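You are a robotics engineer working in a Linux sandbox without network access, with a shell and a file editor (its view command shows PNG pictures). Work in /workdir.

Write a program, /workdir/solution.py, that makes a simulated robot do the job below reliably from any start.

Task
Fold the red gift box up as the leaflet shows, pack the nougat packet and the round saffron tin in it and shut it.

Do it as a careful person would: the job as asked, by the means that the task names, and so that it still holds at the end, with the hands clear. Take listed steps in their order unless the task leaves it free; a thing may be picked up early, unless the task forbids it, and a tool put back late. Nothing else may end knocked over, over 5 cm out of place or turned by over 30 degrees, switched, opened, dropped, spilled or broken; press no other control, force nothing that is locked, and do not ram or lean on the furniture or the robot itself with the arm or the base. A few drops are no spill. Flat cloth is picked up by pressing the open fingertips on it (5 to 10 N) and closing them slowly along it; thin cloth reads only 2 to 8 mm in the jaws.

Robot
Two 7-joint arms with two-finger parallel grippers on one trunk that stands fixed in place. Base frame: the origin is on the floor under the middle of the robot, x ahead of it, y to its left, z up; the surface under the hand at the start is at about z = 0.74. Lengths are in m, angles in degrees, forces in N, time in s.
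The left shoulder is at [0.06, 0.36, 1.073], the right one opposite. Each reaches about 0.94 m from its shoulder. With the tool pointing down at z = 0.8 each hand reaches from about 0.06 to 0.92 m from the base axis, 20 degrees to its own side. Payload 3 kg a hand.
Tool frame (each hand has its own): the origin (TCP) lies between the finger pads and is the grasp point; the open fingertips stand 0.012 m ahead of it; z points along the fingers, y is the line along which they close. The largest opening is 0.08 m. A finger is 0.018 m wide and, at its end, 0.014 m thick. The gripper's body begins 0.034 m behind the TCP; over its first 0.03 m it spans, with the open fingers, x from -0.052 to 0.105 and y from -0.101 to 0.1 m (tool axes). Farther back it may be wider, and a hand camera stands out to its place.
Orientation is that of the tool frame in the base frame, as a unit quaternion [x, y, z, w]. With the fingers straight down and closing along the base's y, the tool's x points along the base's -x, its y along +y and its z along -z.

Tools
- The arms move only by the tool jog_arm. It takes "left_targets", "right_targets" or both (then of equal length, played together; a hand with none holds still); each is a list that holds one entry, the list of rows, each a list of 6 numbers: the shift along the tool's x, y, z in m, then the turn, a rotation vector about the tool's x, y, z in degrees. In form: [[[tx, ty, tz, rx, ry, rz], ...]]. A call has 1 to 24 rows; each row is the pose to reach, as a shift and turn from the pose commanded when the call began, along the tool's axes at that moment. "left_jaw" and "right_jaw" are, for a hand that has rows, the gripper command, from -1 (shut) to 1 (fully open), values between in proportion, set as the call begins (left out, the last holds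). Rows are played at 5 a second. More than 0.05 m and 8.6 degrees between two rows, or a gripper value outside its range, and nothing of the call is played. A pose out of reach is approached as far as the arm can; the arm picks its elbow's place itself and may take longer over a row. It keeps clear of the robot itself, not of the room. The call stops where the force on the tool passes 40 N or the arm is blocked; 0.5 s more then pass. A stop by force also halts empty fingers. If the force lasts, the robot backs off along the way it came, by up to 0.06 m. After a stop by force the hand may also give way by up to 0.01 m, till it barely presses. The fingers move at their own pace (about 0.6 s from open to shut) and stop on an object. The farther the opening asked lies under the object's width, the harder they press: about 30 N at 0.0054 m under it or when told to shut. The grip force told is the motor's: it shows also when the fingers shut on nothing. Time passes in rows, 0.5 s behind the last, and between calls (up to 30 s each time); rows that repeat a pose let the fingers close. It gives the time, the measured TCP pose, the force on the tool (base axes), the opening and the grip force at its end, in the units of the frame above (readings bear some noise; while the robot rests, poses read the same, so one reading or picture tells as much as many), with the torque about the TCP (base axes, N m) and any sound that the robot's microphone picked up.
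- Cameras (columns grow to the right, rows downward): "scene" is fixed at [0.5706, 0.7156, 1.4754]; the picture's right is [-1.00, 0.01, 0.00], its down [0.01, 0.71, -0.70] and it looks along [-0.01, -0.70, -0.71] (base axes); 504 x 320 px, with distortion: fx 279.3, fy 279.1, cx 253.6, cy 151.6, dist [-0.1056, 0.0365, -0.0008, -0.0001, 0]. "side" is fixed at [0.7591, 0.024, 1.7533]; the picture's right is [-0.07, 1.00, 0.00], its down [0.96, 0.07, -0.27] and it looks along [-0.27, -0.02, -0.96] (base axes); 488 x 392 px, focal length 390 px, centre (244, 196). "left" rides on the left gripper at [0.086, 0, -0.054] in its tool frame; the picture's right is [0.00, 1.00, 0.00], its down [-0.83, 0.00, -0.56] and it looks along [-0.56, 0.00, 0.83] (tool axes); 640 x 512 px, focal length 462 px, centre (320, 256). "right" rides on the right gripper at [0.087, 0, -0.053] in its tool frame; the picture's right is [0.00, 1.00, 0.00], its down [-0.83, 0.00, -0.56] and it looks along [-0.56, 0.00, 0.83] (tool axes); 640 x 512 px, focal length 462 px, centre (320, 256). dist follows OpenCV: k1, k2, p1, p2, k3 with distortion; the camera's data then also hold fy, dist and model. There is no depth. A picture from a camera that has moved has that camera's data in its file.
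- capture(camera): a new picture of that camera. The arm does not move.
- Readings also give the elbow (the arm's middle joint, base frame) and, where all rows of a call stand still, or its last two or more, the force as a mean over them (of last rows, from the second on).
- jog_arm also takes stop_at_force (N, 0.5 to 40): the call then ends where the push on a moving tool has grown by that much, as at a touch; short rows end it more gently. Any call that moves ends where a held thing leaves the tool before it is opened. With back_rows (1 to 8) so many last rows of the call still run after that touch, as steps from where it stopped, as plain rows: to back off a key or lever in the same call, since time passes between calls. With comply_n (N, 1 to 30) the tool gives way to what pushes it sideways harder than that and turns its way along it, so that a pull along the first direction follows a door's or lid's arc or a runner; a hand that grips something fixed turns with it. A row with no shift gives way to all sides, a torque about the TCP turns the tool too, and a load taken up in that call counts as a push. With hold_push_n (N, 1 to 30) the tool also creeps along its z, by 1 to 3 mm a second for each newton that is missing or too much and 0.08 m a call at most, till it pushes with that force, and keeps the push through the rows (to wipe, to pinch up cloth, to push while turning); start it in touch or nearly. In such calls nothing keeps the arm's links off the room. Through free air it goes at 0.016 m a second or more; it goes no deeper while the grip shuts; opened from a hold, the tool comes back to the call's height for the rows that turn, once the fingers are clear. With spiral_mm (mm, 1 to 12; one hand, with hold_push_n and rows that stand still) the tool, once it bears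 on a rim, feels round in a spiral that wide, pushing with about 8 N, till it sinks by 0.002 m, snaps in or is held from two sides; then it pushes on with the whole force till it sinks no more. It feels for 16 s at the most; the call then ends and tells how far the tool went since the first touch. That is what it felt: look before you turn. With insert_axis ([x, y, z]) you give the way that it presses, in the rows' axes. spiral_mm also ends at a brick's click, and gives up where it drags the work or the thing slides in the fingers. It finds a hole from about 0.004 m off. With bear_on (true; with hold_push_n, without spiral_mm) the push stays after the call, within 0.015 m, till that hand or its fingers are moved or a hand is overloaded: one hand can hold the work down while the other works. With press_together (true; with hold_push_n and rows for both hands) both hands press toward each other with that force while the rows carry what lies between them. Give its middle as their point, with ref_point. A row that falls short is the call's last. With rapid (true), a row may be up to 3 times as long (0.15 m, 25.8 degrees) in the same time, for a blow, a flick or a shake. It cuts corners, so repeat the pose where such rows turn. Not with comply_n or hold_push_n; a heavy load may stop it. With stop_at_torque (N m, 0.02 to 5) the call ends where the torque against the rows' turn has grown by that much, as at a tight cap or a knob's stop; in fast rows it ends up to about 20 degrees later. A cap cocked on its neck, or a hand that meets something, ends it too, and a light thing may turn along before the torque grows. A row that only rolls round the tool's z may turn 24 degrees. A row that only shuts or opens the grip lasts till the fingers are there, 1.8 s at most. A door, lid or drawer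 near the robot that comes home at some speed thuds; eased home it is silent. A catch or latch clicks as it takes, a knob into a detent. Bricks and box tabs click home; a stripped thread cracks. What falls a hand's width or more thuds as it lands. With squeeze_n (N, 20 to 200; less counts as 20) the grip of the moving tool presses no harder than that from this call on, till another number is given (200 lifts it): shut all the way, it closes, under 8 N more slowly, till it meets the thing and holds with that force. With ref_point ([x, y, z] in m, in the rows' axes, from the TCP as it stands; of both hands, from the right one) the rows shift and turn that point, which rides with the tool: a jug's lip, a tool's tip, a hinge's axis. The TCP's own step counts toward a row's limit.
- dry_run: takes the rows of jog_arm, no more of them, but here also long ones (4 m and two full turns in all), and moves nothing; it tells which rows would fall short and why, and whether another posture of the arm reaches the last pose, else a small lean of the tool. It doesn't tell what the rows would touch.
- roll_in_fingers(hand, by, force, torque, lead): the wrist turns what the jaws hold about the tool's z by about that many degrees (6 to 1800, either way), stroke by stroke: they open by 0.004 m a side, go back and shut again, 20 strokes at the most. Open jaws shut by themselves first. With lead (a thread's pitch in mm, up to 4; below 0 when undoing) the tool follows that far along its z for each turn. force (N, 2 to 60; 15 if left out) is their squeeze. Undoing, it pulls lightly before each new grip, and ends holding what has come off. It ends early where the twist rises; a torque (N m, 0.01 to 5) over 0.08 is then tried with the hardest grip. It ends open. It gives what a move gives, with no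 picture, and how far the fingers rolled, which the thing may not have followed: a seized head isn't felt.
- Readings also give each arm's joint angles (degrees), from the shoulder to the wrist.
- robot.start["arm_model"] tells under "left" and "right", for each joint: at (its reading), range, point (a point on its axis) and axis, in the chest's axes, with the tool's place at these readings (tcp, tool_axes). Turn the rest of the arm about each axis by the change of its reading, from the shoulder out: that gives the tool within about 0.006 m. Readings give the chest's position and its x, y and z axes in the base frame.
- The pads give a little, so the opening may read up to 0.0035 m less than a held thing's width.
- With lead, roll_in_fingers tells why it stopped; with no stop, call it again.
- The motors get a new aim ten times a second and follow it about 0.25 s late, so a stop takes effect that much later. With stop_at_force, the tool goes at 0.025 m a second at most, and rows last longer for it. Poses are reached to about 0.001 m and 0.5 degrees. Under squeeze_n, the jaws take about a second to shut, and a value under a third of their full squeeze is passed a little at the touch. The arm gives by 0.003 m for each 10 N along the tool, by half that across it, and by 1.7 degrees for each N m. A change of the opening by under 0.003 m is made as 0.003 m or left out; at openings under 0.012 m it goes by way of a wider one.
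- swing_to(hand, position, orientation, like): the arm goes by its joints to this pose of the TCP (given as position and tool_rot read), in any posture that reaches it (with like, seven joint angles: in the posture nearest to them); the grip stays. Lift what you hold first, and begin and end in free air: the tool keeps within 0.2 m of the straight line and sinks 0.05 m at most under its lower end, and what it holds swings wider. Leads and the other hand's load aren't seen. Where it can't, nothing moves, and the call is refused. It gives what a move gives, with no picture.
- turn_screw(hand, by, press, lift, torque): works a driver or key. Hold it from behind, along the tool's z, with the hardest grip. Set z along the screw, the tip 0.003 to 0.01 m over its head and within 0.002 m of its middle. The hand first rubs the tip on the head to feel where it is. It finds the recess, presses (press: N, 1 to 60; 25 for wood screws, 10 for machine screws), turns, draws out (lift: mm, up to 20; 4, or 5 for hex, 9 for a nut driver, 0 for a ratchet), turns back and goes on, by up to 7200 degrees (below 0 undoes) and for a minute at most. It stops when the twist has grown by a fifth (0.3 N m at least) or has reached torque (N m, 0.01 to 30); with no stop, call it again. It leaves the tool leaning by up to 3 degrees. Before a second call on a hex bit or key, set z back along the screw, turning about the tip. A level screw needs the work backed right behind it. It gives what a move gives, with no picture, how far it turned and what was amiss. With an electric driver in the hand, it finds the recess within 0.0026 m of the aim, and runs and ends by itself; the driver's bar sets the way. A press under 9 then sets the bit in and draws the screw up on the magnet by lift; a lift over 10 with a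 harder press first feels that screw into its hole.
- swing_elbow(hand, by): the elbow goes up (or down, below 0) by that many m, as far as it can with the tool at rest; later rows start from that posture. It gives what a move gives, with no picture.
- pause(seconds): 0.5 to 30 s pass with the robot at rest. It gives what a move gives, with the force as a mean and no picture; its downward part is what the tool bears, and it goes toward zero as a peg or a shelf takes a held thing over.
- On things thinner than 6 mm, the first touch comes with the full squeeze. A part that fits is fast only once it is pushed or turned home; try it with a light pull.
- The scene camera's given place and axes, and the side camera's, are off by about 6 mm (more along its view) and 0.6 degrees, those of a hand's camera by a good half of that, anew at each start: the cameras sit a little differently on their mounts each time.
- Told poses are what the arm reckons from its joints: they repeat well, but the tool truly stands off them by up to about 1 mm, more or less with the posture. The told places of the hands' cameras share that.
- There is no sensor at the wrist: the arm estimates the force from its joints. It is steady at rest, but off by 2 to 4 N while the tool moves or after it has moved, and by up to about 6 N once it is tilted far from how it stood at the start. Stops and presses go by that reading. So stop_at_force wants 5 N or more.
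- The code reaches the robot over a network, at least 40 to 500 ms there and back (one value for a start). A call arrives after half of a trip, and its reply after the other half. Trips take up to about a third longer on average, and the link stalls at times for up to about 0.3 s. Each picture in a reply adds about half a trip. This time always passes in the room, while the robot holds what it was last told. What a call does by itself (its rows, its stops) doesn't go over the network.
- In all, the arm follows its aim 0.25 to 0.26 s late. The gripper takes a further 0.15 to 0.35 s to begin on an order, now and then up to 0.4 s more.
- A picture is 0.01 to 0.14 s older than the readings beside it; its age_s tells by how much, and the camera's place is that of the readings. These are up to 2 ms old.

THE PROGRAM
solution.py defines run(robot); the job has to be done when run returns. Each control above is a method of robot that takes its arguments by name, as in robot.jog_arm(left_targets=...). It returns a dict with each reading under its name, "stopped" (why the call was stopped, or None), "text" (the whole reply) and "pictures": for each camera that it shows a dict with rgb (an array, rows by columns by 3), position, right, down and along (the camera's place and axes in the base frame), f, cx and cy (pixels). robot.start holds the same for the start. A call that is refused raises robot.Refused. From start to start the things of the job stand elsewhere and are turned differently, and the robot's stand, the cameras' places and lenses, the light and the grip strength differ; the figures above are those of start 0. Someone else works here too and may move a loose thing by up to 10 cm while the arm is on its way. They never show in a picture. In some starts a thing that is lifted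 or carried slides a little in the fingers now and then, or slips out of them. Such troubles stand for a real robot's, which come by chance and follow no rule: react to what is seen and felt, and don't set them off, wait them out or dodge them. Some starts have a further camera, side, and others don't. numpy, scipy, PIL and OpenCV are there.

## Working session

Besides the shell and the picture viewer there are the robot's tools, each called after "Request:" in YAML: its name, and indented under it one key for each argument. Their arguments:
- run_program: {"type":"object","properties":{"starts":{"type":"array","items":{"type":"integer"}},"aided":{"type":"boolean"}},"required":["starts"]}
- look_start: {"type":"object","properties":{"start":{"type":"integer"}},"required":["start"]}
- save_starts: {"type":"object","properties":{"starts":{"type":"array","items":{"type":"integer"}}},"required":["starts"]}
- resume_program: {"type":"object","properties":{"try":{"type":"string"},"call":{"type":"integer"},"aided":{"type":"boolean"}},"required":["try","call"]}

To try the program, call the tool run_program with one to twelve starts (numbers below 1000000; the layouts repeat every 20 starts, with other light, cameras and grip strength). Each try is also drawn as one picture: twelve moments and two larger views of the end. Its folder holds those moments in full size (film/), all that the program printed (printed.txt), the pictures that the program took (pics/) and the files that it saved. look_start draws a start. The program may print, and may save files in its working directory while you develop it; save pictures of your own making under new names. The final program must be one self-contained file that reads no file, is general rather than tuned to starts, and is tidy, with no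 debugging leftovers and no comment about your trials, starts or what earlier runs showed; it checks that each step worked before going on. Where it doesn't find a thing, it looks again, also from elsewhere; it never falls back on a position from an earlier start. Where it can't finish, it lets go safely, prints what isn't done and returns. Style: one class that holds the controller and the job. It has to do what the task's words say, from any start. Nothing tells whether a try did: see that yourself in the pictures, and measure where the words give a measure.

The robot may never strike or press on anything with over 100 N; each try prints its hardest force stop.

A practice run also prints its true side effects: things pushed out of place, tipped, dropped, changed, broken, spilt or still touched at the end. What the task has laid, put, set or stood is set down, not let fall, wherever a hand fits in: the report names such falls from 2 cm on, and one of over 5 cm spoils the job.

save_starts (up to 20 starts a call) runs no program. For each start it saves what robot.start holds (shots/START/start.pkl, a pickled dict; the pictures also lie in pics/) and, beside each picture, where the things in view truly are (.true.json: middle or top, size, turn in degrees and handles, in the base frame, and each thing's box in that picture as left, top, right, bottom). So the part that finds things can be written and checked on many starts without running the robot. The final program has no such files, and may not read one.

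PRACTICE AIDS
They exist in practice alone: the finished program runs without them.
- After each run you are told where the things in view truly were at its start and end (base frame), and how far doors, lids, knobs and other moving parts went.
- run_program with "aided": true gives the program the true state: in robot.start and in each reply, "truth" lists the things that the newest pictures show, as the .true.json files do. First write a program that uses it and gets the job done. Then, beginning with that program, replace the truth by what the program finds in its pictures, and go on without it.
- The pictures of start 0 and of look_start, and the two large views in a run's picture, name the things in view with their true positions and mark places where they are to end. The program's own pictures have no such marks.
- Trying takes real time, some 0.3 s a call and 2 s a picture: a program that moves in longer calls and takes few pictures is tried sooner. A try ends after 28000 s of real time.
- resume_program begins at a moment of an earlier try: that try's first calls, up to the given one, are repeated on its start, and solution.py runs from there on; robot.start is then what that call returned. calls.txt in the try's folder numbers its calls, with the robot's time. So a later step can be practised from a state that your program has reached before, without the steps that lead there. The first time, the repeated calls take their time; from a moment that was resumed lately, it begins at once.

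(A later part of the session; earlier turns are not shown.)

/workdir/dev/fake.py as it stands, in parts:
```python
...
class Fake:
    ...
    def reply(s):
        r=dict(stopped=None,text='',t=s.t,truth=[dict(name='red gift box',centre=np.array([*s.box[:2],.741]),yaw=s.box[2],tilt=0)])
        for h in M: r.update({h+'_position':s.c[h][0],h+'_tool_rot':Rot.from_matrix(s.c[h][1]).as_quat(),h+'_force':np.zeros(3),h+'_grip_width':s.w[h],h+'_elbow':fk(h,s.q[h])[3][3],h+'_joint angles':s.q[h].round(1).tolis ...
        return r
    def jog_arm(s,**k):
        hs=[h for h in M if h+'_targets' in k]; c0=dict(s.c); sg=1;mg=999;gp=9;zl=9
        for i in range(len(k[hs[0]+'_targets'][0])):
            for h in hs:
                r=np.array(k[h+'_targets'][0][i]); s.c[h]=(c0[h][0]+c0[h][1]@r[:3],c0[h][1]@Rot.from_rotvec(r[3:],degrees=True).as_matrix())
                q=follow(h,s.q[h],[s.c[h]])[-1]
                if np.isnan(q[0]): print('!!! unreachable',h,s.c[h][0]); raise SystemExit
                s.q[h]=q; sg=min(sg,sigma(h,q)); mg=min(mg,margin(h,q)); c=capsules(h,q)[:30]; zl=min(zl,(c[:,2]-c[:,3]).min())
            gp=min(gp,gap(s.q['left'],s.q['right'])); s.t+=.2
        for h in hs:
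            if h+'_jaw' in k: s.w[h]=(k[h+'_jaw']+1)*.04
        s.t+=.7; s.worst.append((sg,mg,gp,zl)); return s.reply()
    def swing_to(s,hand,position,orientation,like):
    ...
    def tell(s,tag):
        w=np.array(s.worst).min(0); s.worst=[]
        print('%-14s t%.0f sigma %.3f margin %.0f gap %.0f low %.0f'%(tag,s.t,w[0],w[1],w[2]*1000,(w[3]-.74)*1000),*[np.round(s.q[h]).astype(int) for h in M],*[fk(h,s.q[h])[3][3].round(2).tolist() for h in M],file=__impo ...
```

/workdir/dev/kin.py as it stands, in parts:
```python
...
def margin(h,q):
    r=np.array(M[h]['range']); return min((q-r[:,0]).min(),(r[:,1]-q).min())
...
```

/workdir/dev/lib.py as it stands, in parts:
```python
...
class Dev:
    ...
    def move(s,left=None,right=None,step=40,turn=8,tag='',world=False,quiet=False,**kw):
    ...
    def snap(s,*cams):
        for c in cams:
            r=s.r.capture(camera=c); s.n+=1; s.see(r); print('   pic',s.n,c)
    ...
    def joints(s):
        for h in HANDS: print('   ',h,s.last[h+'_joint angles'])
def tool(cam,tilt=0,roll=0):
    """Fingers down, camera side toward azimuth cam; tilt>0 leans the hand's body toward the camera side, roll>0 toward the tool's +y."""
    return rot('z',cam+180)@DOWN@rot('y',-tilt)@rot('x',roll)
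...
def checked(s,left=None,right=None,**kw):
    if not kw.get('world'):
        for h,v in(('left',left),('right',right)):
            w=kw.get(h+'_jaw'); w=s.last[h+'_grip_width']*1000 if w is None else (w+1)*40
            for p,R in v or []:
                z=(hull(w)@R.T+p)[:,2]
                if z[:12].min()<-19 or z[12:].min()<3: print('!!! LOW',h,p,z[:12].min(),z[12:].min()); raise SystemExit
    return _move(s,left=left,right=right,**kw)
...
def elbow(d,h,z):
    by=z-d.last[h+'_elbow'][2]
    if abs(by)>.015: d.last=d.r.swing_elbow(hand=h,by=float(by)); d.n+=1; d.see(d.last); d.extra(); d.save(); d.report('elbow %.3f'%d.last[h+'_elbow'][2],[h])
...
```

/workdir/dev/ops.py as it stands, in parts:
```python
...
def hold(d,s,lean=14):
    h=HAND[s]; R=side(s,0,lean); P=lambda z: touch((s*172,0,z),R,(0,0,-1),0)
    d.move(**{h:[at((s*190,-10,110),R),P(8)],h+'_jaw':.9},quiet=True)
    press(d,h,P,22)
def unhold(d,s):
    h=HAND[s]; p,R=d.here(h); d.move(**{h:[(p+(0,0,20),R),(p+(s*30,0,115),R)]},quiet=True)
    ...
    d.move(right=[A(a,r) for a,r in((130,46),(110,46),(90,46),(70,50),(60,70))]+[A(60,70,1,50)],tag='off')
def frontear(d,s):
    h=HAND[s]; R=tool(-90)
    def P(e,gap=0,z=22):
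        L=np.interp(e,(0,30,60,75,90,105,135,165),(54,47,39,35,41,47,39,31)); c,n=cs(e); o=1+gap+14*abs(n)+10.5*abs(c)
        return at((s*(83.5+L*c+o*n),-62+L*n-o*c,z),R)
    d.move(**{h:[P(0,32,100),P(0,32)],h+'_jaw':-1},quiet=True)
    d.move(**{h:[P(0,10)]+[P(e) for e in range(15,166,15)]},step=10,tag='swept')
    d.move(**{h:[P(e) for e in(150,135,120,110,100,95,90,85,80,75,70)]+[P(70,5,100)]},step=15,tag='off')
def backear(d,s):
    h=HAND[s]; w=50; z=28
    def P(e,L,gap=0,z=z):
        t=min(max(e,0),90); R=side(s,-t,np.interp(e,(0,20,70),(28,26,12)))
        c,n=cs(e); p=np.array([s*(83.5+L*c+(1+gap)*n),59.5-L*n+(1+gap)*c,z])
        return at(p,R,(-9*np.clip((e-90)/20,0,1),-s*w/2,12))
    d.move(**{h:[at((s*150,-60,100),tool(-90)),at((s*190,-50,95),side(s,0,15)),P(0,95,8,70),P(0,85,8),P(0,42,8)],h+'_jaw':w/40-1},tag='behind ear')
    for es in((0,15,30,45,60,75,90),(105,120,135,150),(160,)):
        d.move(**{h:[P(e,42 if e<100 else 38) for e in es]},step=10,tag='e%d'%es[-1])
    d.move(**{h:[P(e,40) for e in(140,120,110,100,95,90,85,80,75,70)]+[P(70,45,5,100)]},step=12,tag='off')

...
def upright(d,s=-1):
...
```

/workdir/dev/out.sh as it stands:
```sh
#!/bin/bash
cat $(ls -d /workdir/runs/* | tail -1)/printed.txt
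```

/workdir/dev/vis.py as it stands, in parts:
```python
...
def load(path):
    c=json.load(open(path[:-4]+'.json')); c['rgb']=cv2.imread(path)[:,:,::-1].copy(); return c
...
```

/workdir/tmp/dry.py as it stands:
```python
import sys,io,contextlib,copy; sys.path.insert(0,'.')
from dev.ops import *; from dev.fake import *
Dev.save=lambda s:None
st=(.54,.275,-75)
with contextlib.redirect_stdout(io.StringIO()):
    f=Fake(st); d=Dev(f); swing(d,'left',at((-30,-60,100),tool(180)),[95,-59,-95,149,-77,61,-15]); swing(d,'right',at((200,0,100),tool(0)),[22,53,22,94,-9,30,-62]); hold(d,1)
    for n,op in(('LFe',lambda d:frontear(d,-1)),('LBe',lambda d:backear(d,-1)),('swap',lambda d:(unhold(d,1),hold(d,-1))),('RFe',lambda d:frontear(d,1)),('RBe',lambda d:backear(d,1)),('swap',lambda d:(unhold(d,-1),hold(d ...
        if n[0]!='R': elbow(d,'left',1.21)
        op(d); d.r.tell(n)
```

View /workdir/runs/039_start13/film.png

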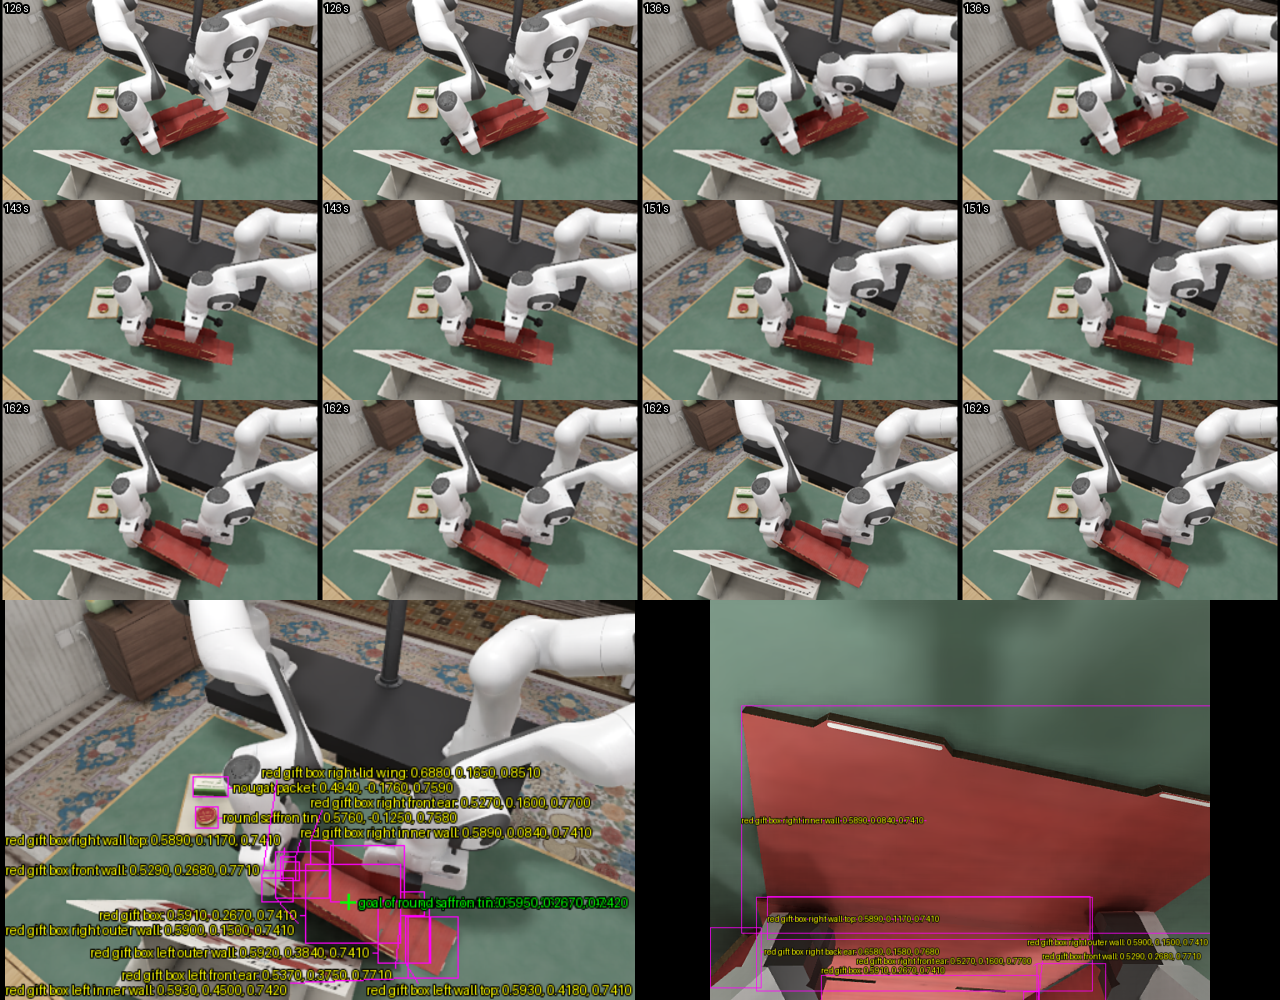

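```bash
cd /workdir; cat > solution.py <<'E'
import sys; sys.path.insert(0,'/workdir')
from dev.ops import *
def run(robot):
    d=Dev(robot); s=-1
    h=HAND[s]; R=tool(-90)
    def P(e,gap=0,z=22):
        L=np.interp(e,(0,30,60,75,90,105,135,165),(54,47,39,35,41,47,39,31)); c,n=cs(e); o=1+gap+14*abs(n)+10.5*abs(c)
        return at((s*(83.5+L*c+o*n),-62+L*n-o*c,z),R)
    d.move(**{h:[P(0,32,100),P(0,32)],h+'_jaw':-1},quiet=True); d.snap('left')
    for g in(16,12,8,4,0): d.move(**{h:[P(0,g)]},tag='g%d'%g)
    for e in(5,10,15,20,25,30,40): d.move(**{h:[P(e)]},tag='e%d'%e)
    d.snap('left','scene')
E
```

```text
(no output)
```

Request:
resume_program:
  try: "039_start13"
  call: 62
  aided: true

```text
start 13: the program ran to its end; ended at 173 s after 16 calls; force stops 0; side effects: gift box left front ear is still touched; gift box right inner is still touched; picture: runs/040_start13/film.png
truly, at the start (base frame, m): red gift box middle [0.472, 0.203, 0.741], turned -7.0 degrees; nougat packet middle [0.494, -0.176, 0.759], turned 118.0 degrees; red gift box inside top [0.473, 0.207, 0.742], turned -7.0 degrees; round saffron tin middle [0.576, -0.125, 0.758], turned 130.0 degrees; gift board middle [0.532, -0.152, 0.744], turned 122.0 degrees; red gift box back wall middle [0.483, 0.29, 0.741], turned to -0.0 degrees (shut 90.0, open 0.0); red gift box lid middle [0.494, 0.375, 0.741], turned to 0.0 degrees (shut 90.0, open 0.0); red gift box right back ear middle [0.59, 0.274, 0.741], turned to 0.0 degrees (shut 90.0, open 0.0); red gift box left back ear middle [0.376, 0.302, 0.741], turned to 0.0 degrees (shut 90.0, open 0.0); red gift box right lid wing middle [0.595, 0.363, 0.741], turned to 0.0 degrees (shut 90.0, open 0.0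); red gift box right outer wall middle [0.588, 0.188, 0.741], turned to -0.0 degrees (shut 90.0, open 0.0); red gift box left lid wing middle [0.395, 0.389, 0.741], turned to 0.0 degrees (shut 90.0, open 0.0); red gift box right front ear middle [0.568, 0.105, 0.741], turned to -0.0 degrees (shut 90.0, open 0.0); red gift box left outer wall middle [0.356, 0.218, 0.741], turned to -0.0 degrees (shut 90.0, open 0.0); red gift box right wall top middle [0.621, 0.184, 0.741], turned to 0.0 degrees (shut 90.0, open 0.0); red gift box tuck flap middle [0.505, 0.457, 0.741], turned to -0.0 degrees (shut 90.0, open 0.0)
truly, at the end (base frame, m): red gift box middle [0.541, 0.273, 0.742], turned -75.0 degrees; nougat packet middle [0.494, -0.176, 0.759], turned 118.0 degrees; red gift box inside top [0.544, 0.274, 0.743], turned -75.0 degrees; round saffron tin middle [0.576, -0.125, 0.758], turned 130.0 degrees; red gift box right wall top middle [0.58, 0.128, 0.741], turned to -0.4 degrees (shut 90.0, open 0.0); red gift box left front ear middle [0.473, 0.364, 0.771], turned to 23.8 degrees (shut 90.0, open 0.0); red gift box right inner wall middle [0.588, 0.096, 0.741], turned to 0.5 degrees (shut 90.0, open 0.0); red gift box right outer wall middle [0.571, 0.16, 0.741], turned to 0.8 degrees (shut 90.0, open 0.0); red gift box left outer wall middle [0.51, 0.386, 0.742], turned to -3.0 degrees (shut 90.0, open 0.0); red gift box left wall top middle [0.501, 0.418, 0.741], turned to 1.6 degrees (shut 90.0, open 0.0); red gift box right front ear middle [0.52, 0.155, 0.77], turned to -0.4 degrees (shut 90.0, open 0.0); red gift box left inner wall middle [0.493, 0.45, 0.741], turned to 0.6 degrees (shut 90.0, open 0.0); red gift box right back ear middle [0.633, 0.186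, 0.768], turned to -1.2 degrees (shut 90.0, open 0.0); red gift box left back ear middle [0.577, 0.395, 0.771], turned to -1.4 degrees (shut 90.0, open 0.0); red gift box front wall middle [0.492, 0.259, 0.772], turned to 100.3 degrees (shut 90.0, open 0.0); red gift box right lid wing middle [0.655, 0.198, 0.853], turned to 2.3 degrees (shut 90.0, open 0.0)
truly, parts that move: red gift box back wall turns from 90 (shut) to 0 (open) degrees: -0 at the start, -0 to 71 on the way, 69.6 at the end; red gift box lid turns from 90 (shut) to 0 (open) degrees: 0 at the start, 0 to 6.2 on the way, 6.2 at the end; red gift box right back ear turns from 90 (shut) to 0 (open) degrees: 0 at the start, -1.2 to 0 on the way, -1.2 at the end; red gift box left back ear turns from 90 (shut) to 0 (open) degrees: 0 at the start, -1.4 to 0 on the way, -1.4 at the end; red gift box right lid wing turns from 90 (shut) to 0 (open) degrees: 0 at the start, 0 to 2.3 on the way, 2.3 at the end; red gift box right outer wall turns from 90 (shut) to 0 (open) degrees: -0 at the start, -0.7 to 0.8 on the way, 0.8 at the end; red gift box left lid wing turns from 90 (shut) to 0 (open) degrees: 0 at the start, 0 to 0 on the way, 0 at the end; red gift box right front ear turns from 90 (shut) to 0 (open) degrees: -0 at the start, -0.4 to -0 on the way, -0.4 at the end
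state restored
   pic 2 left
#3 159s g16 | l p[-138  -89   34] e[-0.2  0.3  0.4] F[ 0 -1 -2] w0.0
      box [0. 0. 1.] yaw+0 tilt0 F=72 LBe=-1 RBe=-1 Rw=2 
#4 160s g12 | l p[-138  -85   34] e[-0.   0.3  0. ] F[ 0 -1 -2] w0.0
#5 161s g8 | l p[-138  -82   34] e[-0.3 -0.2  0.4] F[-1  0 -1] w0.0
      box [0. 0. 1.] yaw+0 tilt0 F=73 LFe=3 LBe=-1 RBe=-1 Rw=2 
#6 162s g4 | l p[-138  -77   34] e[-0.2  0.5  0.5] F[ 0 -1 -1] w0.0
      box [0. 0. 1.] yaw+0 tilt0 F=78 LFe=4 LBe=-1 RBe=-1 Rw=2 
#7 164s g0 | l p[-138  -73   34] e[-0.4  0.3 -0.4] F[ 0 -1 -2] w0.0
      box [0. 0. 1.] yaw+0 tilt0 F=81 LFe=5 LBe=-1 RBe=-1 Rw=2 
#8 165s e5 | l p[-137  -70   34] e[-0.1 -0.2  0.1] F[ 0 -1 -2] w0.0
      box [0. 0. 1.] yaw+0 tilt0 F=84 LFe=6 LBe=-1 RBe=-1 Rw=2 
#9 166s e10 | l p[-137  -66   34] e[0.1 0.3 0.4] F[ 0 -2 -2] w0.0
      box [0. 0. 1.] yaw+0 tilt0 F=87 LFe=7 LBe=-1 RBe=-1 Rw=2 
#10 167s e15 | l p[-137  -62   34] e[-0.6  0.8 -0.1] F[ 1 -2 -2] w0.0
      box [0. 0. 1.] yaw+0 tilt0 F=91 LFe=8 LBe=-1 RBe=-1 Rw=2 
#11 168s e20 | l p[-135  -60   34] e[-0.2  0.3  0.4] F[ 0 -2 -2] w0.0
      box [0. 0. 1.] yaw+0 tilt0 F=94 LFe=8 LBe=-1 RBe=-1 Rw=2 
#12 169s e25 | l p[-134  -57   33] e[ 0.  -0.2 -0.5] F[ 0 -2 -2] w0.0
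      box [0. 0. 1.] yaw+0 tilt0 F=96 LFe=10 LBe=-1 RBe=-1 Rw=2 
#13 170s e30 | l p[-133  -53   34] e[-0.5  0.2  0.2] F[-1 -2 -2] w0.0
      box [0. 0. 1.] yaw+0 tilt0 F=97 LFe=15 LBe=-1 RBe=-1 Rw=2 
#14 172s e40 | l p[-129  -47   34] e[-0.4 -0.1  0.1] F[-3 -1  0] w0.0
      box [0. 0. 2.] yaw+0 tilt1 F=100 LFe=24 LBe=-1 RBe=-1 Lo=-3 Lt=2 Li=1 Ro=1 Rw=2 
   pic 15 left
   pic 16 scene
```

```bash
cd /workdir; python - <<'E'
import re
s=open('dev/ops.py').read()
a=s.index('def frontear'); b=s.index('def backear')
s=s[:a]+'''def frontear(d,s,steps=None):
    h=HAND[s]
    def P(e,gap=0,up=0):
        k=np.interp(e,(55,105),(1,0)); R=tool(-90,14*k,20*k*s); z=np.interp(e,(0,30,60,105),(13,15,21,22))+up
        L=np.interp(e,(0,60,90,135,165),(39,39,38,30,22)); c,n=cs(e); o=1+gap
        return at((s*(83.5+L*c+o*n),-60+L*n-o*c,z),R,(-10.5*np.clip((90-e)/15,-1,1),-s*14,12))
    d.move(**{h:[P(0,32,80),P(0,32)],h+'_jaw':-1},quiet=True)
    d.move(**{h:[P(0,14)]},quiet=True)
    for es in steps or [range(0,166,15)]: d.move(**{h:[P(e) for e in es]},step=10,tag='swept %d'%es[-1])
    d.move(**{h:[P(e) for e in(150,135,120,110,105,100,95,90,85,80,75,70)]+[P(70,5,80)]},step=15,tag='off')
'''+s[b:]
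open('dev/ops.py','w').write(s)
E
python - <<'E'
import sys; sys.path.insert(0,'/workdir')
from dev.lib import *
print(tool(-90,0,20).round(2)*10)
E
cat > solution.py <<'E'
import sys; sys.path.insert(0,'/workdir')
from dev.ops import *
def run(robot):
    d=Dev(robot); frontear(d,-1,[[e] for e in range(0,166,15)]); d.snap('scene')
E
```

```text
[[ -0.   -9.4   3.4]
 [-10.    0.   -0. ]
 [  0.   -3.4  -9.4]]
```

```bash
cd /workdir; sed -i 's/R=tool(-90,14\*k,20\*k\*s)/R=tool(-90,14*k,-20*k*s)/; s/(-10.5\*np.clip((90-e)\/15,-1,1),-s\*14,12)/(-10.5*np.clip((90-e)\/15,-1,1),s*14,12)/' dev/ops.py; grep -n "def frontear" -A10 dev/ops.py | head -8
```

```text
63:def frontear(d,s,steps=None):
64-    h=HAND[s]
65-    def P(e,gap=0,up=0):
66-        k=np.interp(e,(55,105),(1,0)); R=tool(-90,14*k,-20*k*s); z=np.interp(e,(0,30,60,105),(13,15,21,22))+up
67-        L=np.interp(e,(0,60,90,135,165),(39,39,38,30,22)); c,n=cs(e); o=1+gap
68-        return at((s*(83.5+L*c+o*n),-60+L*n-o*c,z),R,(-10.5*np.clip((90-e)/15,-1,1),s*14,12))
69-    d.move(**{h:[P(0,32,80),P(0,32)],h+'_jaw':-1},quiet=True)
70-    d.move(**{h:[P(0,14)]},quiet=True)
```

Request:
resume_program:
  try: "039_start13"
  call: 62
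  aided: true

```text
start 13: the program ran to its end; ended at 160 s after 1 calls; force stops 1, the hardest at 40 N; side effects: gift box right inner is still touched; picture: runs/041_start13/film.png
truly, at the start (base frame, m): red gift box middle [0.472, 0.203, 0.741], turned -7.0 degrees; nougat packet middle [0.494, -0.176, 0.759], turned 118.0 degrees; red gift box inside top [0.473, 0.207, 0.742], turned -7.0 degrees; round saffron tin middle [0.576, -0.125, 0.758], turned 130.0 degrees; gift board middle [0.532, -0.152, 0.744], turned 122.0 degrees; red gift box back wall middle [0.483, 0.29, 0.741], turned to -0.0 degrees (shut 90.0, open 0.0); red gift box lid middle [0.494, 0.375, 0.741], turned to 0.0 degrees (shut 90.0, open 0.0); red gift box right back ear middle [0.59, 0.274, 0.741], turned to 0.0 degrees (shut 90.0, open 0.0); red gift box left back ear middle [0.376, 0.302, 0.741], turned to 0.0 degrees (shut 90.0, open 0.0); red gift box right lid wing middle [0.595, 0.363, 0.741], turned to 0.0 degrees (shut 90.0, open 0.0); red gift box right outer wall middle [0.588, 0.188, 0.741], turned to -0.0 degrees (shut 90.0, open 0.0); red gift box left lid wing middle [0.395, 0.389, 0.741], turned to 0.0 degrees (shut 90.0, open 0.0); red gift box right front ear middle [0.568, 0.105, 0.741], turned to -0.0 degrees (shut 90.0, open 0.0); red gift box left outer wall middle [0.356, 0.218, 0.741], turned to -0.0 degrees (shut 90.0, open 0.0); red gift box right wall top middle [0.621, 0.184, 0.741], turned to 0.0 degrees (shut 90.0, open 0.0); red gift box tuck flap middle [0.505, 0.457, 0.741], turned to -0.0 degrees (shut 90.0, open 0.0)
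truly, at the end (base frame, m): red gift box middle [0.54, 0.273, 0.741], turned -75.0 degrees; nougat packet middle [0.494, -0.176, 0.759], turned 118.0 degrees; red gift box inside top [0.544, 0.274, 0.742], turned -75.0 degrees; round saffron tin middle [0.576, -0.125, 0.758], turned 130.0 degrees; red gift box right wall top middle [0.58, 0.128, 0.741], turned to -0.2 degrees (shut 90.0, open 0.0); red gift box right inner wall middle [0.588, 0.097, 0.741], turned to 0.2 degrees (shut 90.0, open 0.0); red gift box right outer wall middle [0.571, 0.16, 0.741], turned to 0.0 degrees (shut 90.0, open 0.0); red gift box left front ear middle [0.449, 0.361, 0.769], turned to -0.4 degrees (shut 90.0, open 0.0); red gift box right back ear middle [0.633, 0.186, 0.768], turned to -1.2 degrees (shut 90.0, open 0.0); red gift box right front ear middle [0.506, 0.152, 0.769], turned to -0.4 degrees (shut 90.0, open 0.0); red gift box left wall top middle [0.501, 0.418, 0.741], turned to 0.0 degrees (shut 90.0, open 0.0); red gift box left outer wall middle [0.51, 0.386, 0.741], turned to 0.3 degrees (shut 90.0, open 0.0); red gift box left inner wall middle [0.492, 0.45, 0.742], turned to -0.0 degrees (shut 90.0, open 0.0); red gift box right lid wing middle [0.654, 0.2, 0.854], turned to 2.3 degrees (shut 90.0, open 0.0); red gift box front wall middle [0.477, 0.256, 0.77], turned to 72.4 degrees (shut 90.0, open 0.0); red gift box left back ear middle [0.576, 0.395, 0.768], turned to -1.4 degrees (shut 90.0, open 0.0)
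truly, parts that move: red gift box back wall turns from 90 (shut) to 0 (open) degrees: -0 at the start, -0 to 69.6 on the way, 69.6 at the end; red gift box lid turns from 90 (shut) to 0 (open) degrees: 0 at the start, 0 to 6.2 on the way, 6.2 at the end; red gift box right back ear turns from 90 (shut) to 0 (open) degrees: 0 at the start, -1.2 to 0 on the way, -1.2 at the end; red gift box left back ear turns from 90 (shut) to 0 (open) degrees: 0 at the start, -1.4 to 0 on the way, -1.4 at the end; red gift box right lid wing turns from 90 (shut) to 0 (open) degrees: 0 at the start, 0 to 2.3 on the way, 2.3 at the end; red gift box right outer wall turns from 90 (shut) to 0 (open) degrees: -0 at the start, -0.3 to -0 on the way, 0 at the end; red gift box left lid wing turns from 90 (shut) to 0 (open) degrees: 0 at the start, 0 to 0 on the way, 0 at the end; red gift box right front ear turns from 90 (shut) to 0 (open) degrees: -0 at the start, -0.4 to -0 on the way, -0.4 at the end
state restored
#1 159s  | l p[-139 -105   18] e[ 0.8 -0.5  1.4] F[ 3  1 -2] w0.0
      box [0. 0. 1.] yaw+0 tilt0 F=72 LBe=-1 RBe=-1 Rw=2 
   STOP stopped in row 14 (left hand): the force on the tool passed its limit at 40 N (the readings are from after the stop); the commanded pose is now the measured one
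```

```bash
cd /workdir; dev/out.sh | head -20
```

```text
state restored
#1 159s  | l p[-139 -105   18] e[ 0.8 -0.5  1.4] F[ 3  1 -2] w0.0
      box [0. 0. 1.] yaw+0 tilt0 F=72 LBe=-1 RBe=-1 Rw=2 
   STOP stopped in row 14 (left hand): the force on the tool passed its limit at 40 N (the readings are from after the stop); the commanded pose is now the measured one
```

```bash
cd /workdir; sed -i 's/R=tool(-90,14\*k,-20\*k\*s); z=np.interp(e,(0,30,60,105),(13,15,21,22))+up/R=tool(-90,12*k,-16*k*s); z=np.interp(e,(0,30,60,105),(17,18,22,22))+up/' dev/ops.py
python - <<'E'
s=open('/workdir/dev/lib.py').read()
s=s.replace("if z[:12].min()<-19 or","if z[:12].min()<(-19 if kw.get('step',40)<=2 or kw.get('step')==None and False else -2.1) or")
open('/workdir/dev/lib.py','w').write(s)
E
grep -n "LOW" dev/lib.py
```

```text
109:                if z[:12].min()<(-19 if kw.get('step',40)<=2 or kw.get('step')==None and False else -2.1) or z[12:].min()<3: print('!!! LOW',h,p,z[:12].min(),z[12:].min()); raise SystemExit
```

Request:
resume_program:
  try: "039_start13"
  call: 62
  aided: true

```text
start 13: the program ran to its end; ended at 183 s after 16 calls; force stops 0; side effects: gift box right inner is still touched; picture: runs/042_start13/film.png
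truly, at the start (base frame, m): red gift box middle [0.472, 0.203, 0.741], turned -7.0 degrees; nougat packet middle [0.494, -0.176, 0.759], turned 118.0 degrees; red gift box inside top [0.473, 0.207, 0.742], turned -7.0 degrees; round saffron tin middle [0.576, -0.125, 0.758], turned 130.0 degrees; gift board middle [0.532, -0.152, 0.744], turned 122.0 degrees; red gift box back wall middle [0.483, 0.29, 0.741], turned to -0.0 degrees (shut 90.0, open 0.0); red gift box lid middle [0.494, 0.375, 0.741], turned to 0.0 degrees (shut 90.0, open 0.0); red gift box right back ear middle [0.59, 0.274, 0.741], turned to 0.0 degrees (shut 90.0, open 0.0); red gift box left back ear middle [0.376, 0.302, 0.741], turned to 0.0 degrees (shut 90.0, open 0.0); red gift box right lid wing middle [0.595, 0.363, 0.741], turned to 0.0 degrees (shut 90.0, open 0.0); red gift box right outer wall middle [0.588, 0.188, 0.741], turned to -0.0 degrees (shut 90.0, open 0.0); red gift box left lid wing middle [0.395, 0.389, 0.741], turned to 0.0 degrees (shut 90.0, open 0.0); red gift box right front ear middle [0.568, 0.105, 0.741], turned to -0.0 degrees (shut 90.0, open 0.0); red gift box left outer wall middle [0.356, 0.218, 0.741], turned to -0.0 degrees (shut 90.0, open 0.0); red gift box right wall top middle [0.621, 0.184, 0.741], turned to 0.0 degrees (shut 90.0, open 0.0); red gift box tuck flap middle [0.505, 0.457, 0.741], turned to -0.0 degrees (shut 90.0, open 0.0)
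truly, at the end (base frame, m): red gift box middle [0.54, 0.273, 0.741], turned -75.0 degrees; nougat packet middle [0.494, -0.176, 0.759], turned 118.0 degrees; red gift box inside top [0.544, 0.274, 0.742], turned -75.0 degrees; round saffron tin middle [0.576, -0.125, 0.758], turned 130.0 degrees; red gift box right wall top middle [0.58, 0.128, 0.741], turned to -0.5 degrees (shut 90.0, open 0.0); red gift box right inner wall middle [0.589, 0.096, 0.741], turned to 0.5 degrees (shut 90.0, open 0.0); red gift box right outer wall middle [0.571, 0.16, 0.741], turned to -0.0 degrees (shut 90.0, open 0.0); red gift box left front ear middle [0.469, 0.345, 0.779], turned to 78.0 degrees (shut 90.0, open 0.0); red gift box right back ear middle [0.636, 0.187, 0.767], turned to -1.2 degrees (shut 90.0, open 0.0); red gift box right front ear middle [0.5, 0.15, 0.766], turned to -0.4 degrees (shut 90.0, open 0.0); red gift box left outer wall middle [0.51, 0.386, 0.741], turned to 0.3 degrees (shut 90.0, open 0.0); red gift box left wall top middle [0.501, 0.418, 0.741], turned to 0.0 degrees (shut 90.0, open 0.0); red gift box left inner wall middle [0.492, 0.45, 0.741], turned to -0.0 degrees (shut 90.0, open 0.0); red gift box left back ear middle [0.579, 0.396, 0.767], turned to -1.4 degrees (shut 90.0, open 0.0); red gift box left lid wing middle [0.613, 0.397, 0.849], turned to 0.0 degrees (shut 90.0, open 0.0); red gift box front wall middle [0.471, 0.254, 0.767], turned to 59.1 degrees (shut 90.0, open 0.0)
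truly, parts that move: red gift box back wall turns from 90 (shut) to 0 (open) degrees: -0 at the start, -0 to 69.6 on the way, 64 at the end; red gift box lid turns from 90 (shut) to 0 (open) degrees: 0 at the start, 0 to 6.2 on the way, 6.2 at the end; red gift box right back ear turns from 90 (shut) to 0 (open) degrees: 0 at the start, -1.2 to 0 on the way, -1.2 at the end; red gift box left back ear turns from 90 (shut) to 0 (open) degrees: 0 at the start, -1.4 to 0 on the way, -1.4 at the end; red gift box right lid wing turns from 90 (shut) to 0 (open) degrees: 0 at the start, 0 to 2.3 on the way, 2.3 at the end; red gift box right outer wall turns from 90 (shut) to 0 (open) degrees: -0 at the start, -0.3 to 0.7 on the way, -0 at the end; red gift box left lid wing turns from 90 (shut) to 0 (open) degrees: 0 at the start, 0 to 0 on the way, 0 at the end; red gift box right front ear turns from 90 (shut) to 0 (open) degrees: -0 at the start, -0.4 to -0 on the way, -0.4 at the end
state restored
#3 162s swept 0 | l p[-139  -73   23] e[-0.2 -0.3  0.6] F[ 1  1 -1] w0.0
      box [0. 0. 1.] yaw+0 tilt0 F=73 LFe=5 LBe=-1 RBe=-1 Rw=2 
#4 164s swept 15 | l p[-138  -63   23] e[ 0.5 -0.7  0.4] F[ 2  0 -1] w0.0
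      box [0. 0. 1.] yaw+0 tilt0 F=80 LFe=10 LBe=-1 RBe=-1 Rw=2 
#5 165s swept 30 | l p[-134  -53   24] e[0.4 0.  0.8] F[ 1  1 -1] w0.0
      box [0. 0. 1.] yaw+0 tilt0 F=81 LFe=25 LBe=-1 RBe=-1 Rw=2 
#6 166s swept 45 | l p[-128  -45   26] e[ 0.2 -0.4  0.3] F[1 0 0] w0.0
      box [0. 0. 1.] yaw+0 tilt0 F=81 LFe=40 LBe=-1 RBe=-1 Rw=2 
#7 168s swept 60 | l p[-120  -39   29] e[ 0.2 -0.8  0.7] F[-2 -1  0] w0.0
      box [0. 0. 2.] yaw+0 tilt1 F=82 LFe=57 LBe=-1 RBe=-1 Ro=1 Rw=2 
#8 170s swept 75 | l p[-110  -35   31] e[ 0.7 -0.8  0.7] F[-1 -2 -1] w0.0
      box [0. 0. 2.] yaw+0 tilt1 F=82 LFe=80 LBe=-1 RBe=-1 Ro=1 Rw=2 
#9 171s swept 90 | l p[-100  -23   32] e[-0.1 -0.5 -0.3] F[ 0 -1  0] w0.0
      box [0. 0. 2.] yaw+0 tilt1 F=84 B=70 LFe=103 LBe=-1 RBe=-1 Ro=1 
#10 172s swept 105 | l p[-90 -15  34] e[-0.3 -0.1 -0.1] F[-1  0  0] w0.0
      box [0. 0. 1.] yaw+0 tilt0 F=78 B=64 LFe=115 LBe=-1 RBe=-1 
#11 173s swept 120 | l p[-82 -21  35] e[-0.2 -0.5  0.6] F[0 1 0] w0.0
      box [0. 0. 1.] yaw+0 tilt0 F=72 B=64 LFe=124 LBe=-1 RBe=-1 
#12 175s swept 135 | l p[-76 -28  34] e[ 0.6 -0.4  0.2] F[0 1 0] w0.0
      box [0. 0. 1.] yaw+0 tilt0 F=68 B=64 LFe=131 LBe=-1 RBe=-1 
#13 176s swept 150 | l p[-76 -36  34] e[-0.  -0.5  0.3] F[0 2 0] w0.0
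      box [0. 0. 1.] yaw+0 tilt0 F=60 B=64 LFe=139 LBe=-1 RBe=-1 
#14 177s swept 165 | l p[-77 -44  34] e[-0.1 -0.8 -0.2] F[ 2  2 -1] w0.0
      box [0. 0. 1.] yaw+0 tilt0 F=52 B=64 LFe=145 LBe=-1 RBe=-1 
#15 182s off | l p[-118  -38  110] e[ 0.5 -0.4  0.5] F[0 2 0] w0.0
      box [0. 0. 1.] yaw+0 tilt0 F=59 LFe=78 LBe=-1 RBe=-1 
   pic 16 scene
```

```bash
cd /workdir; sed -i 's/(39,39,38,30,22))/(39,39,39,41,41))/' dev/ops.py
cat > solution.py <<'E'
import sys; sys.path.insert(0,'/workdir')
from dev.ops import *
def run(robot):
    d=Dev(robot)
    frontear(d,-1); elbow(d,'left',1.21); backear(d,-1); unhold(d,1); elbow(d,'left',1.21); hold(d,-1); frontear(d,1); backear(d,1); d.snap('scene'); 
    unhold(d,-1); hold(d,1); elbow(d,'left',1.21); upright(d); d.snap('scene','side')
E
```

```text
(no output)
```

Request:
resume_program:
  try: "039_start13"
  call: 62
  aided: true

```text
start 13: the program ran to its end; ended at 177 s after 6 calls; force stops 0; side effects: gift box right inner is still touched; picture: runs/043_start13/film.png
truly, at the start (base frame, m): red gift box middle [0.472, 0.203, 0.741], turned -7.0 degrees; nougat packet middle [0.494, -0.176, 0.759], turned 118.0 degrees; red gift box inside top [0.473, 0.207, 0.742], turned -7.0 degrees; round saffron tin middle [0.576, -0.125, 0.758], turned 130.0 degrees; gift board middle [0.532, -0.152, 0.744], turned 122.0 degrees; red gift box back wall middle [0.483, 0.29, 0.741], turned to -0.0 degrees (shut 90.0, open 0.0); red gift box lid middle [0.494, 0.375, 0.741], turned to 0.0 degrees (shut 90.0, open 0.0); red gift box right back ear middle [0.59, 0.274, 0.741], turned to 0.0 degrees (shut 90.0, open 0.0); red gift box left back ear middle [0.376, 0.302, 0.741], turned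 to 0.0 degrees (shut 90.0, open 0.0); red gift box right lid wing middle [0.595, 0.363, 0.741], turned to 0.0 degrees (shut 90.0, open 0.0); red gift box right outer wall middle [0.588, 0.188, 0.741], turned to -0.0 degrees (shut 90.0, open 0.0); red gift box left lid wing middle [0.395, 0.389, 0.741], turned to 0.0 degrees (shut 90.0, open 0.0); red gift box right front ear middle [0.568, 0.105, 0.741], turned to -0.0 degrees (shut 90.0, open 0.0); red gift box left outer wall middle [0.356, 0.218, 0.741], turned to -0.0 degrees (shut 90.0, open 0.0); red gift box right wall top middle [0.621, 0.184, 0.741], turned to 0.0 degrees (shut 90.0, open 0.0); red gift box tuck flap middle [0.505, 0.457, 0.741], turned to -0.0 degrees (shut 90.0, open 0.0)
truly, at the end (base frame, m): red gift box middle [0.54, 0.273, 0.741], turned -75.0 degrees; nougat packet middle [0.494, -0.176, 0.759], turned 118.0 degrees; red gift box inside top [0.544, 0.274, 0.742], turned -75.0 degrees; round saffron tin middle [0.576, -0.125, 0.758], turned 130.0 degrees; red gift box right wall top middle [0.58, 0.128, 0.741], turned to -0.5 degrees (shut 90.0, open 0.0); red gift box right inner wall middle [0.588, 0.096, 0.741], turned to 0.5 degrees (shut 90.0, open 0.0); red gift box right outer wall middle [0.571, 0.16, 0.741], turned to -0.0 degrees (shut 90.0, open 0.0); red gift box right back ear middle [0.636, 0.187, 0.767], turned to -1.2 degrees (shut 90.0, open 0.0); red gift box right front ear middle [0.5, 0.15, 0.766], turned to -0.4 degrees (shut 90.0, open 0.0); red gift box left front ear middle [0.47, 0.344, 0.779], turned to 81.4 degrees (shut 90.0, open 0.0); red gift box left inner wall middle [0.492, 0.45, 0.741], turned to -0.0 degrees (shut 90.0, open 0.0); red gift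 box left wall top middle [0.501, 0.418, 0.741], turned to 0.0 degrees (shut 90.0, open 0.0); red gift box left outer wall middle [0.51, 0.386, 0.741], turned to 0.1 degrees (shut 90.0, open 0.0); red gift box right lid wing middle [0.666, 0.203, 0.849], turned to 2.3 degrees (shut 90.0, open 0.0); red gift box back wall middle [0.608, 0.291, 0.769], turned to 63.3 degrees (shut 90.0, open 0.0); red gift box left lid wing middle [0.614, 0.398, 0.849], turned to 0.0 degrees (shut 90.0, open 0.0)
truly, parts that move: red gift box back wall turns from 90 (shut) to 0 (open) degrees: -0 at the start, -0 to 69.6 on the way, 63.3 at the end; red gift box lid turns from 90 (shut) to 0 (open) degrees: 0 at the start, 0 to 6.2 on the way, 6.2 at the end; red gift box right back ear turns from 90 (shut) to 0 (open) degrees: 0 at the start, -1.2 to 0 on the way, -1.2 at the end; red gift box left back ear turns from 90 (shut) to 0 (open) degrees: 0 at the start, -1.4 to 0 on the way, -1.4 at the end; red gift box right lid wing turns from 90 (shut) to 0 (open) degrees: 0 at the start, 0 to 2.3 on the way, 2.3 at the end; red gift box right outer wall turns from 90 (shut) to 0 (open) degrees: -0 at the start, -0.3 to -0 on the way, -0 at the end; red gift box left lid wing turns from 90 (shut) to 0 (open) degrees: 0 at the start, 0 to 0 on the way, 0 at the end; red gift box right front ear turns from 90 (shut) to 0 (open) degrees: -0 at the start, -0.4 to -0 on the way, -0.4 at the end
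state restored
#3 167s swept 165 | l p[-58 -38  34] e[ 0.4 -0.2  0.5] F[ 0  1 -1] w0.0
      box [0. 0. 1.] yaw+0 tilt0 F=60 B=63 LFe=156 LBe=-1 RBe=-1 
#4 171s off | l p[-118  -38  110] e[ 0.3 -0.5  0.2] F[ 0  2 -1] w0.0
      box [0. 0. 1.] yaw+0 tilt0 F=60 LFe=81 LBe=-1 RBe=-1 
   >> left hand out of reach, approached as far as the arm can: row 1
#5 173s elbow 1.301 | l p[-119  -38  110] e[-0.2 -0.5  0.1] F[1 1 0] w0.0
   >> left hand out of reach, approached as far as the arm can: row 11 (row 11: joint 6, 7 at its end (1 is at the shoulder); short by 0.003 m and 4.0 degrees)
#6 176s behind ear | l p[-179  -55  107] e[-48.3 -98.1  68. ] F[2 0 0] w49.9
      box [0. 0. 1.] yaw+0 tilt0 B=63 LFe=81 LBe=-1 RBe=-1 Rw=2 
    left [113.9, -34.5, -119.6, 129.8, 143.4, -33.0, -208.9]
    right [27.0, 53.4, 15.6, 90.2, 1.1, 32.2, -69.9]
```

```bash
cd /workdir; dev/out.sh | head -30
```

```text
state restored
#3 167s swept 165 | l p[-58 -38  34] e[ 0.4 -0.2  0.5] F[ 0  1 -1] w0.0
      box [0. 0. 1.] yaw+0 tilt0 F=60 B=63 LFe=156 LBe=-1 RBe=-1 
#4 171s off | l p[-118  -38  110] e[ 0.3 -0.5  0.2] F[ 0  2 -1] w0.0
      box [0. 0. 1.] yaw+0 tilt0 F=60 LFe=81 LBe=-1 RBe=-1 
   >> left hand out of reach, approached as far as the arm can: row 1
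#5 173s elbow 1.301 | l p[-119  -38  110] e[-0.2 -0.5  0.1] F[1 1 0] w0.0
   >> left hand out of reach, approached as far as the arm can: row 11 (row 11: joint 6, 7 at its end (1 is at the shoulder); short by 0.003 m and 4.0 degrees)
#6 176s behind ear | l p[-179  -55  107] e[-48.3 -98.1  68. ] F[2 0 0] w49.9
      box [0. 0. 1.] yaw+0 tilt0 B=63 LFe=81 LBe=-1 RBe=-1 Rw=2 
    left [113.9, -34.5, -119.6, 129.8, 143.4, -33.0, -208.9]
    right [27.0, 53.4, 15.6, 90.2, 1.1, 32.2, -69.9]
```

```bash
cd /workdir; cat dev/kin.py; python tmp/dry.py; grep -n "joint" runs/043_start13/calls.txt | head -3; ls runs/043_start13
```

```text
import numpy as np,pickle
from scipy.spatial.transform import Rotation as Rot
M=pickle.load(open('/workdir/shots/0/start.pkl','rb'))['arm_model']; CH=np.array([0,0,1.0732])
def rv(a,t):
    K=np.array([[0,-a[2],a[1]],[a[2],0,-a[0]],[-a[1],a[0],0]]); return np.eye(3)+np.sin(t)*K+(1-np.cos(t))*K@K
def fk(h,q):
    m=M[h]; R=np.eye(3); t=np.zeros(3); P=[];A=[];Rs=[]
    for i in range(7):
        p=R@m['point'][i]+t; a=R@m['axis'][i]; a/=np.linalg.norm(a); P.append(p+CH); A.append(a)
        Q=rv(a,np.radians(q[i]-m['at'][i])); R=Q@R; t=Q@(t-p)+p
    p=R@m['tcp']+t+CH; T=R@np.array(m['tool_axes']).T
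    J=np.array([np.r_[np.cross(A[i],p-P[i]),A[i]] for i in range(7)]).T
    return p,T,J,np.array(P),np.array(A)
def step(h,q,pose,it=6):
    q=np.array(q,float)
    for _ in range(it):
        p,T,J,_,_=fk(h,q); e=np.r_[pose[0]-p,Rot.from_matrix(pose[1]@T.T).as_rotvec()]
        if np.abs(e).max()<2e-4: break
        d=J.T@np.linalg.solve(J@J.T+1e-5*np.eye(6),e); q+=np.degrees(d*min(1,.3/np.abs(d).max()))
    return q,np.abs(e).max()
def sigma(h,q):
    J=fk(h,q)[2].copy(); J[3:]*=.25; return np.linalg.svd(J,compute_uv=False)[-1]
def margin(h,q):
    r=np.array(M[h]['range']); return min((q-r[:,0]).min(),(r[:,1]-q).min())
def dense(poses,ds=.015,da=5):
    out=[poses[0]]
    for a,b in zip(poses,poses[1:]):
        w=Rot.from_matrix(a[1].T@b[1]).as_rotvec(); k=int(max(np.linalg.norm(b[0]-a[0])/ds,np.degrees(np.linalg.norm(w))/da))+1
        out+=[(a[0]+(b[0]-a[0])*j/k,a[1]@Rot.from_rotvec(w*j/k).as_matrix()) for j in range(1,k+1)]
    return out
def follow(h,q,poses):
    Q=[]
    for P in dense([fk(h,q)[:2]]+poses): q,e=step(h,q,P); Q.append(q if e<3e-3 else q*np.nan)
    return np.array(Q)
def swivel(h,q,deg):
    pose=fk(h,q)[:2]
    for _ in range(int(abs(deg)/3)):
        p,T,J,P,A=fk(h,q); n=np.linalg.svd(J)[2][-1]; u=P[4]-P[0]; u/=np.linalg.norm(u)
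        ve=sum(n[i]*np.cross(A[i],P[3]-P[i]) for i in range(3)); r=P[3]-P[0]; r-=u*(r@u); w=np.cross(r,ve)@u/(r@r)
        q,_=step(h,q+np.clip(n*3*np.sign(deg)/w,-15,15),pose)
    return q
calls.txt
film
film.png
printed.txt
solution.py
```

```bash
cd /workdir; python - <<'E'
s=open('dev/fake.py').read()
s=s.replace("r.update({h+'_position':s.c[h][0],","""r.update({h+'_moment':np.zeros(3),h+'_position':s.c[h][0]+(0,0,s.pen(h)),""").replace("h+'_force':np.zeros(3)","h+'_force':np.array([0,0,2000*s.pen(h)])")
s=s.replace("    def jog_arm(s,**k):","""    def pen(s,h):
        p,R=s.c[h]; w=s.w[h]; return max(0,.74-min((p+R@(x,y,.012))[2] for x in(-.0105,.0105) for y in(-w/2-.014,w/2+.014)))
    def jog_arm(s,**k):""")
s=s.replace("sg=1;mg=999;gp=9;zl=9","sg=1;mg=999;gp=9;zl=9;q6=999").replace("mg=min(mg,margin(h,q));","mg=min(mg,margin(h,q)); q6=min(q6,q[5]);").replace("(sg,mg,gp,zl))","(sg,mg,gp,zl,q6))")
s=s.replace("low %.0f'%(tag,s.t,w[0],w[1],w[2]*1000,(w[3]-.74)*1000)","low %.0f q6 %.0f'%(tag,s.t,w[0],w[1],w[2]*1000,(w[3]-.74)*1000,w[4])")
s=s.replace("print('!!! unreachable',h,s.c[h][0])","print('!!! unreachable',h,s.c[h][0],file=__import__('sys').stderr)")
open('dev/fake.py','w').write(s)
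s=open('dev/lib.py').read()
s=s.replace("z[12:].min()); raise SystemExit","z[12:].min()); raise SystemExit('LOW %s %s %.1f %.1f'%(h,p,z[:12].min(),z[12:].min()))")
open('dev/lib.py','w').write(s)
E
python tmp/dry.py; python -c "
import pickle;M=pickle.load(open('shots/0/start.pkl','rb'))['arm_model'];print(M['left']['range'],M['right']['range'])"
```

```text
[[-164.0, 164.0], [-99.0, 99.0], [-164.0, 164.0], [6.0, 174.0], [-164.0, 164.0], [-33.0, 179.0], [-209.0, 119.0]] [[-164.0, 164.0], [-99.0, 99.0], [-164.0, 164.0], [6.0, 174.0], [-164.0, 164.0], [-33.0, 179.0], [-209.0, 119.0]]LFe            t30 sigma 0.087 margin 10 gap 93 low 129 q6 31 [ 77 -67 -99 152 -89  52  61] [ 23  56  21  90  -7  31 -65] [0.07, 0.67, 1.18] [0.33, -0.22, 1.19]
LBe            t47 sigma 0.098 margin 14 gap 59 low 131 q6 42 [ 90 -73 -98 143 -95  64  50] [ 23  56  21  90  -7  31 -65] [0.14, 0.67, 1.16] [0.33, -0.22, 1.19]
swap           t58 sigma 0.106 margin 23 gap 131 low 130 q6 33 [  84  -76 -115  137  -89   52  -41] [ 17  41  24  98  -4  39 -67] [0.1, 0.68, 1.11] [0.3, -0.25, 1.26]
RFe            t72 sigma 0.069 margin 36 gap 93 low 136 q6 3 [  84  -76 -115  137  -89   52  -41] [ 49  37  -2 103  14  27  20] [0.1, 0.68, 1.11] [0.23, -0.17, 1.27]
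RBe            t87 sigma 0.057 margin 28 gap 59 low 148 q6 18 [  84  -76 -115  137  -89   52  -41] [ 62  48 -18  85  16  38   5] [0.1, 0.68, 1.11] [0.22, -0.12, 1.23]
swap           t98 sigma 0.090 margin 30 gap 131 low 142 q6 32 [  76  -49 -103  144  -56   42  -56] [ 35  53   7  90  14  32 -78] [0.08, 0.62, 1.27] [0.3, -0.18, 1.2]
up             t118 sigma 0.103 margin 22 gap 82 low 206 q6 47 [113 -50 -95 108 -52  74 -40] [ 35  53   7  90  14  32 -78] [0.23, 0.55, 1.27] [0.3, -0.18, 1.2]
Lside          t170 sigma 0.123 margin 32 gap 102 low 159 q6 57 [ 94 -62 -97 140 -75  65  64] [ 35  53   7  90  14  32 -78] [0.16, 0.64, 1.21] [0.3, -0.18, 1.2]
```

```bash
cd /workdir; cat > solution.py <<'E'
import sys; sys.path.insert(0,'/workdir')
from dev.ops import *
def run(robot):
    d=Dev(robot); d.showq=True; d.joints(); print(d.last['left_elbow'],d.last['right_elbow']); d.state=lambda:print('        elbow',np.array(d.last['left_elbow'])*100)
    frontear(d,-1,[[0],[15,30,45],[60,75],[90,105],[120,135,150,165]])
E
```

```text
(no output)
```

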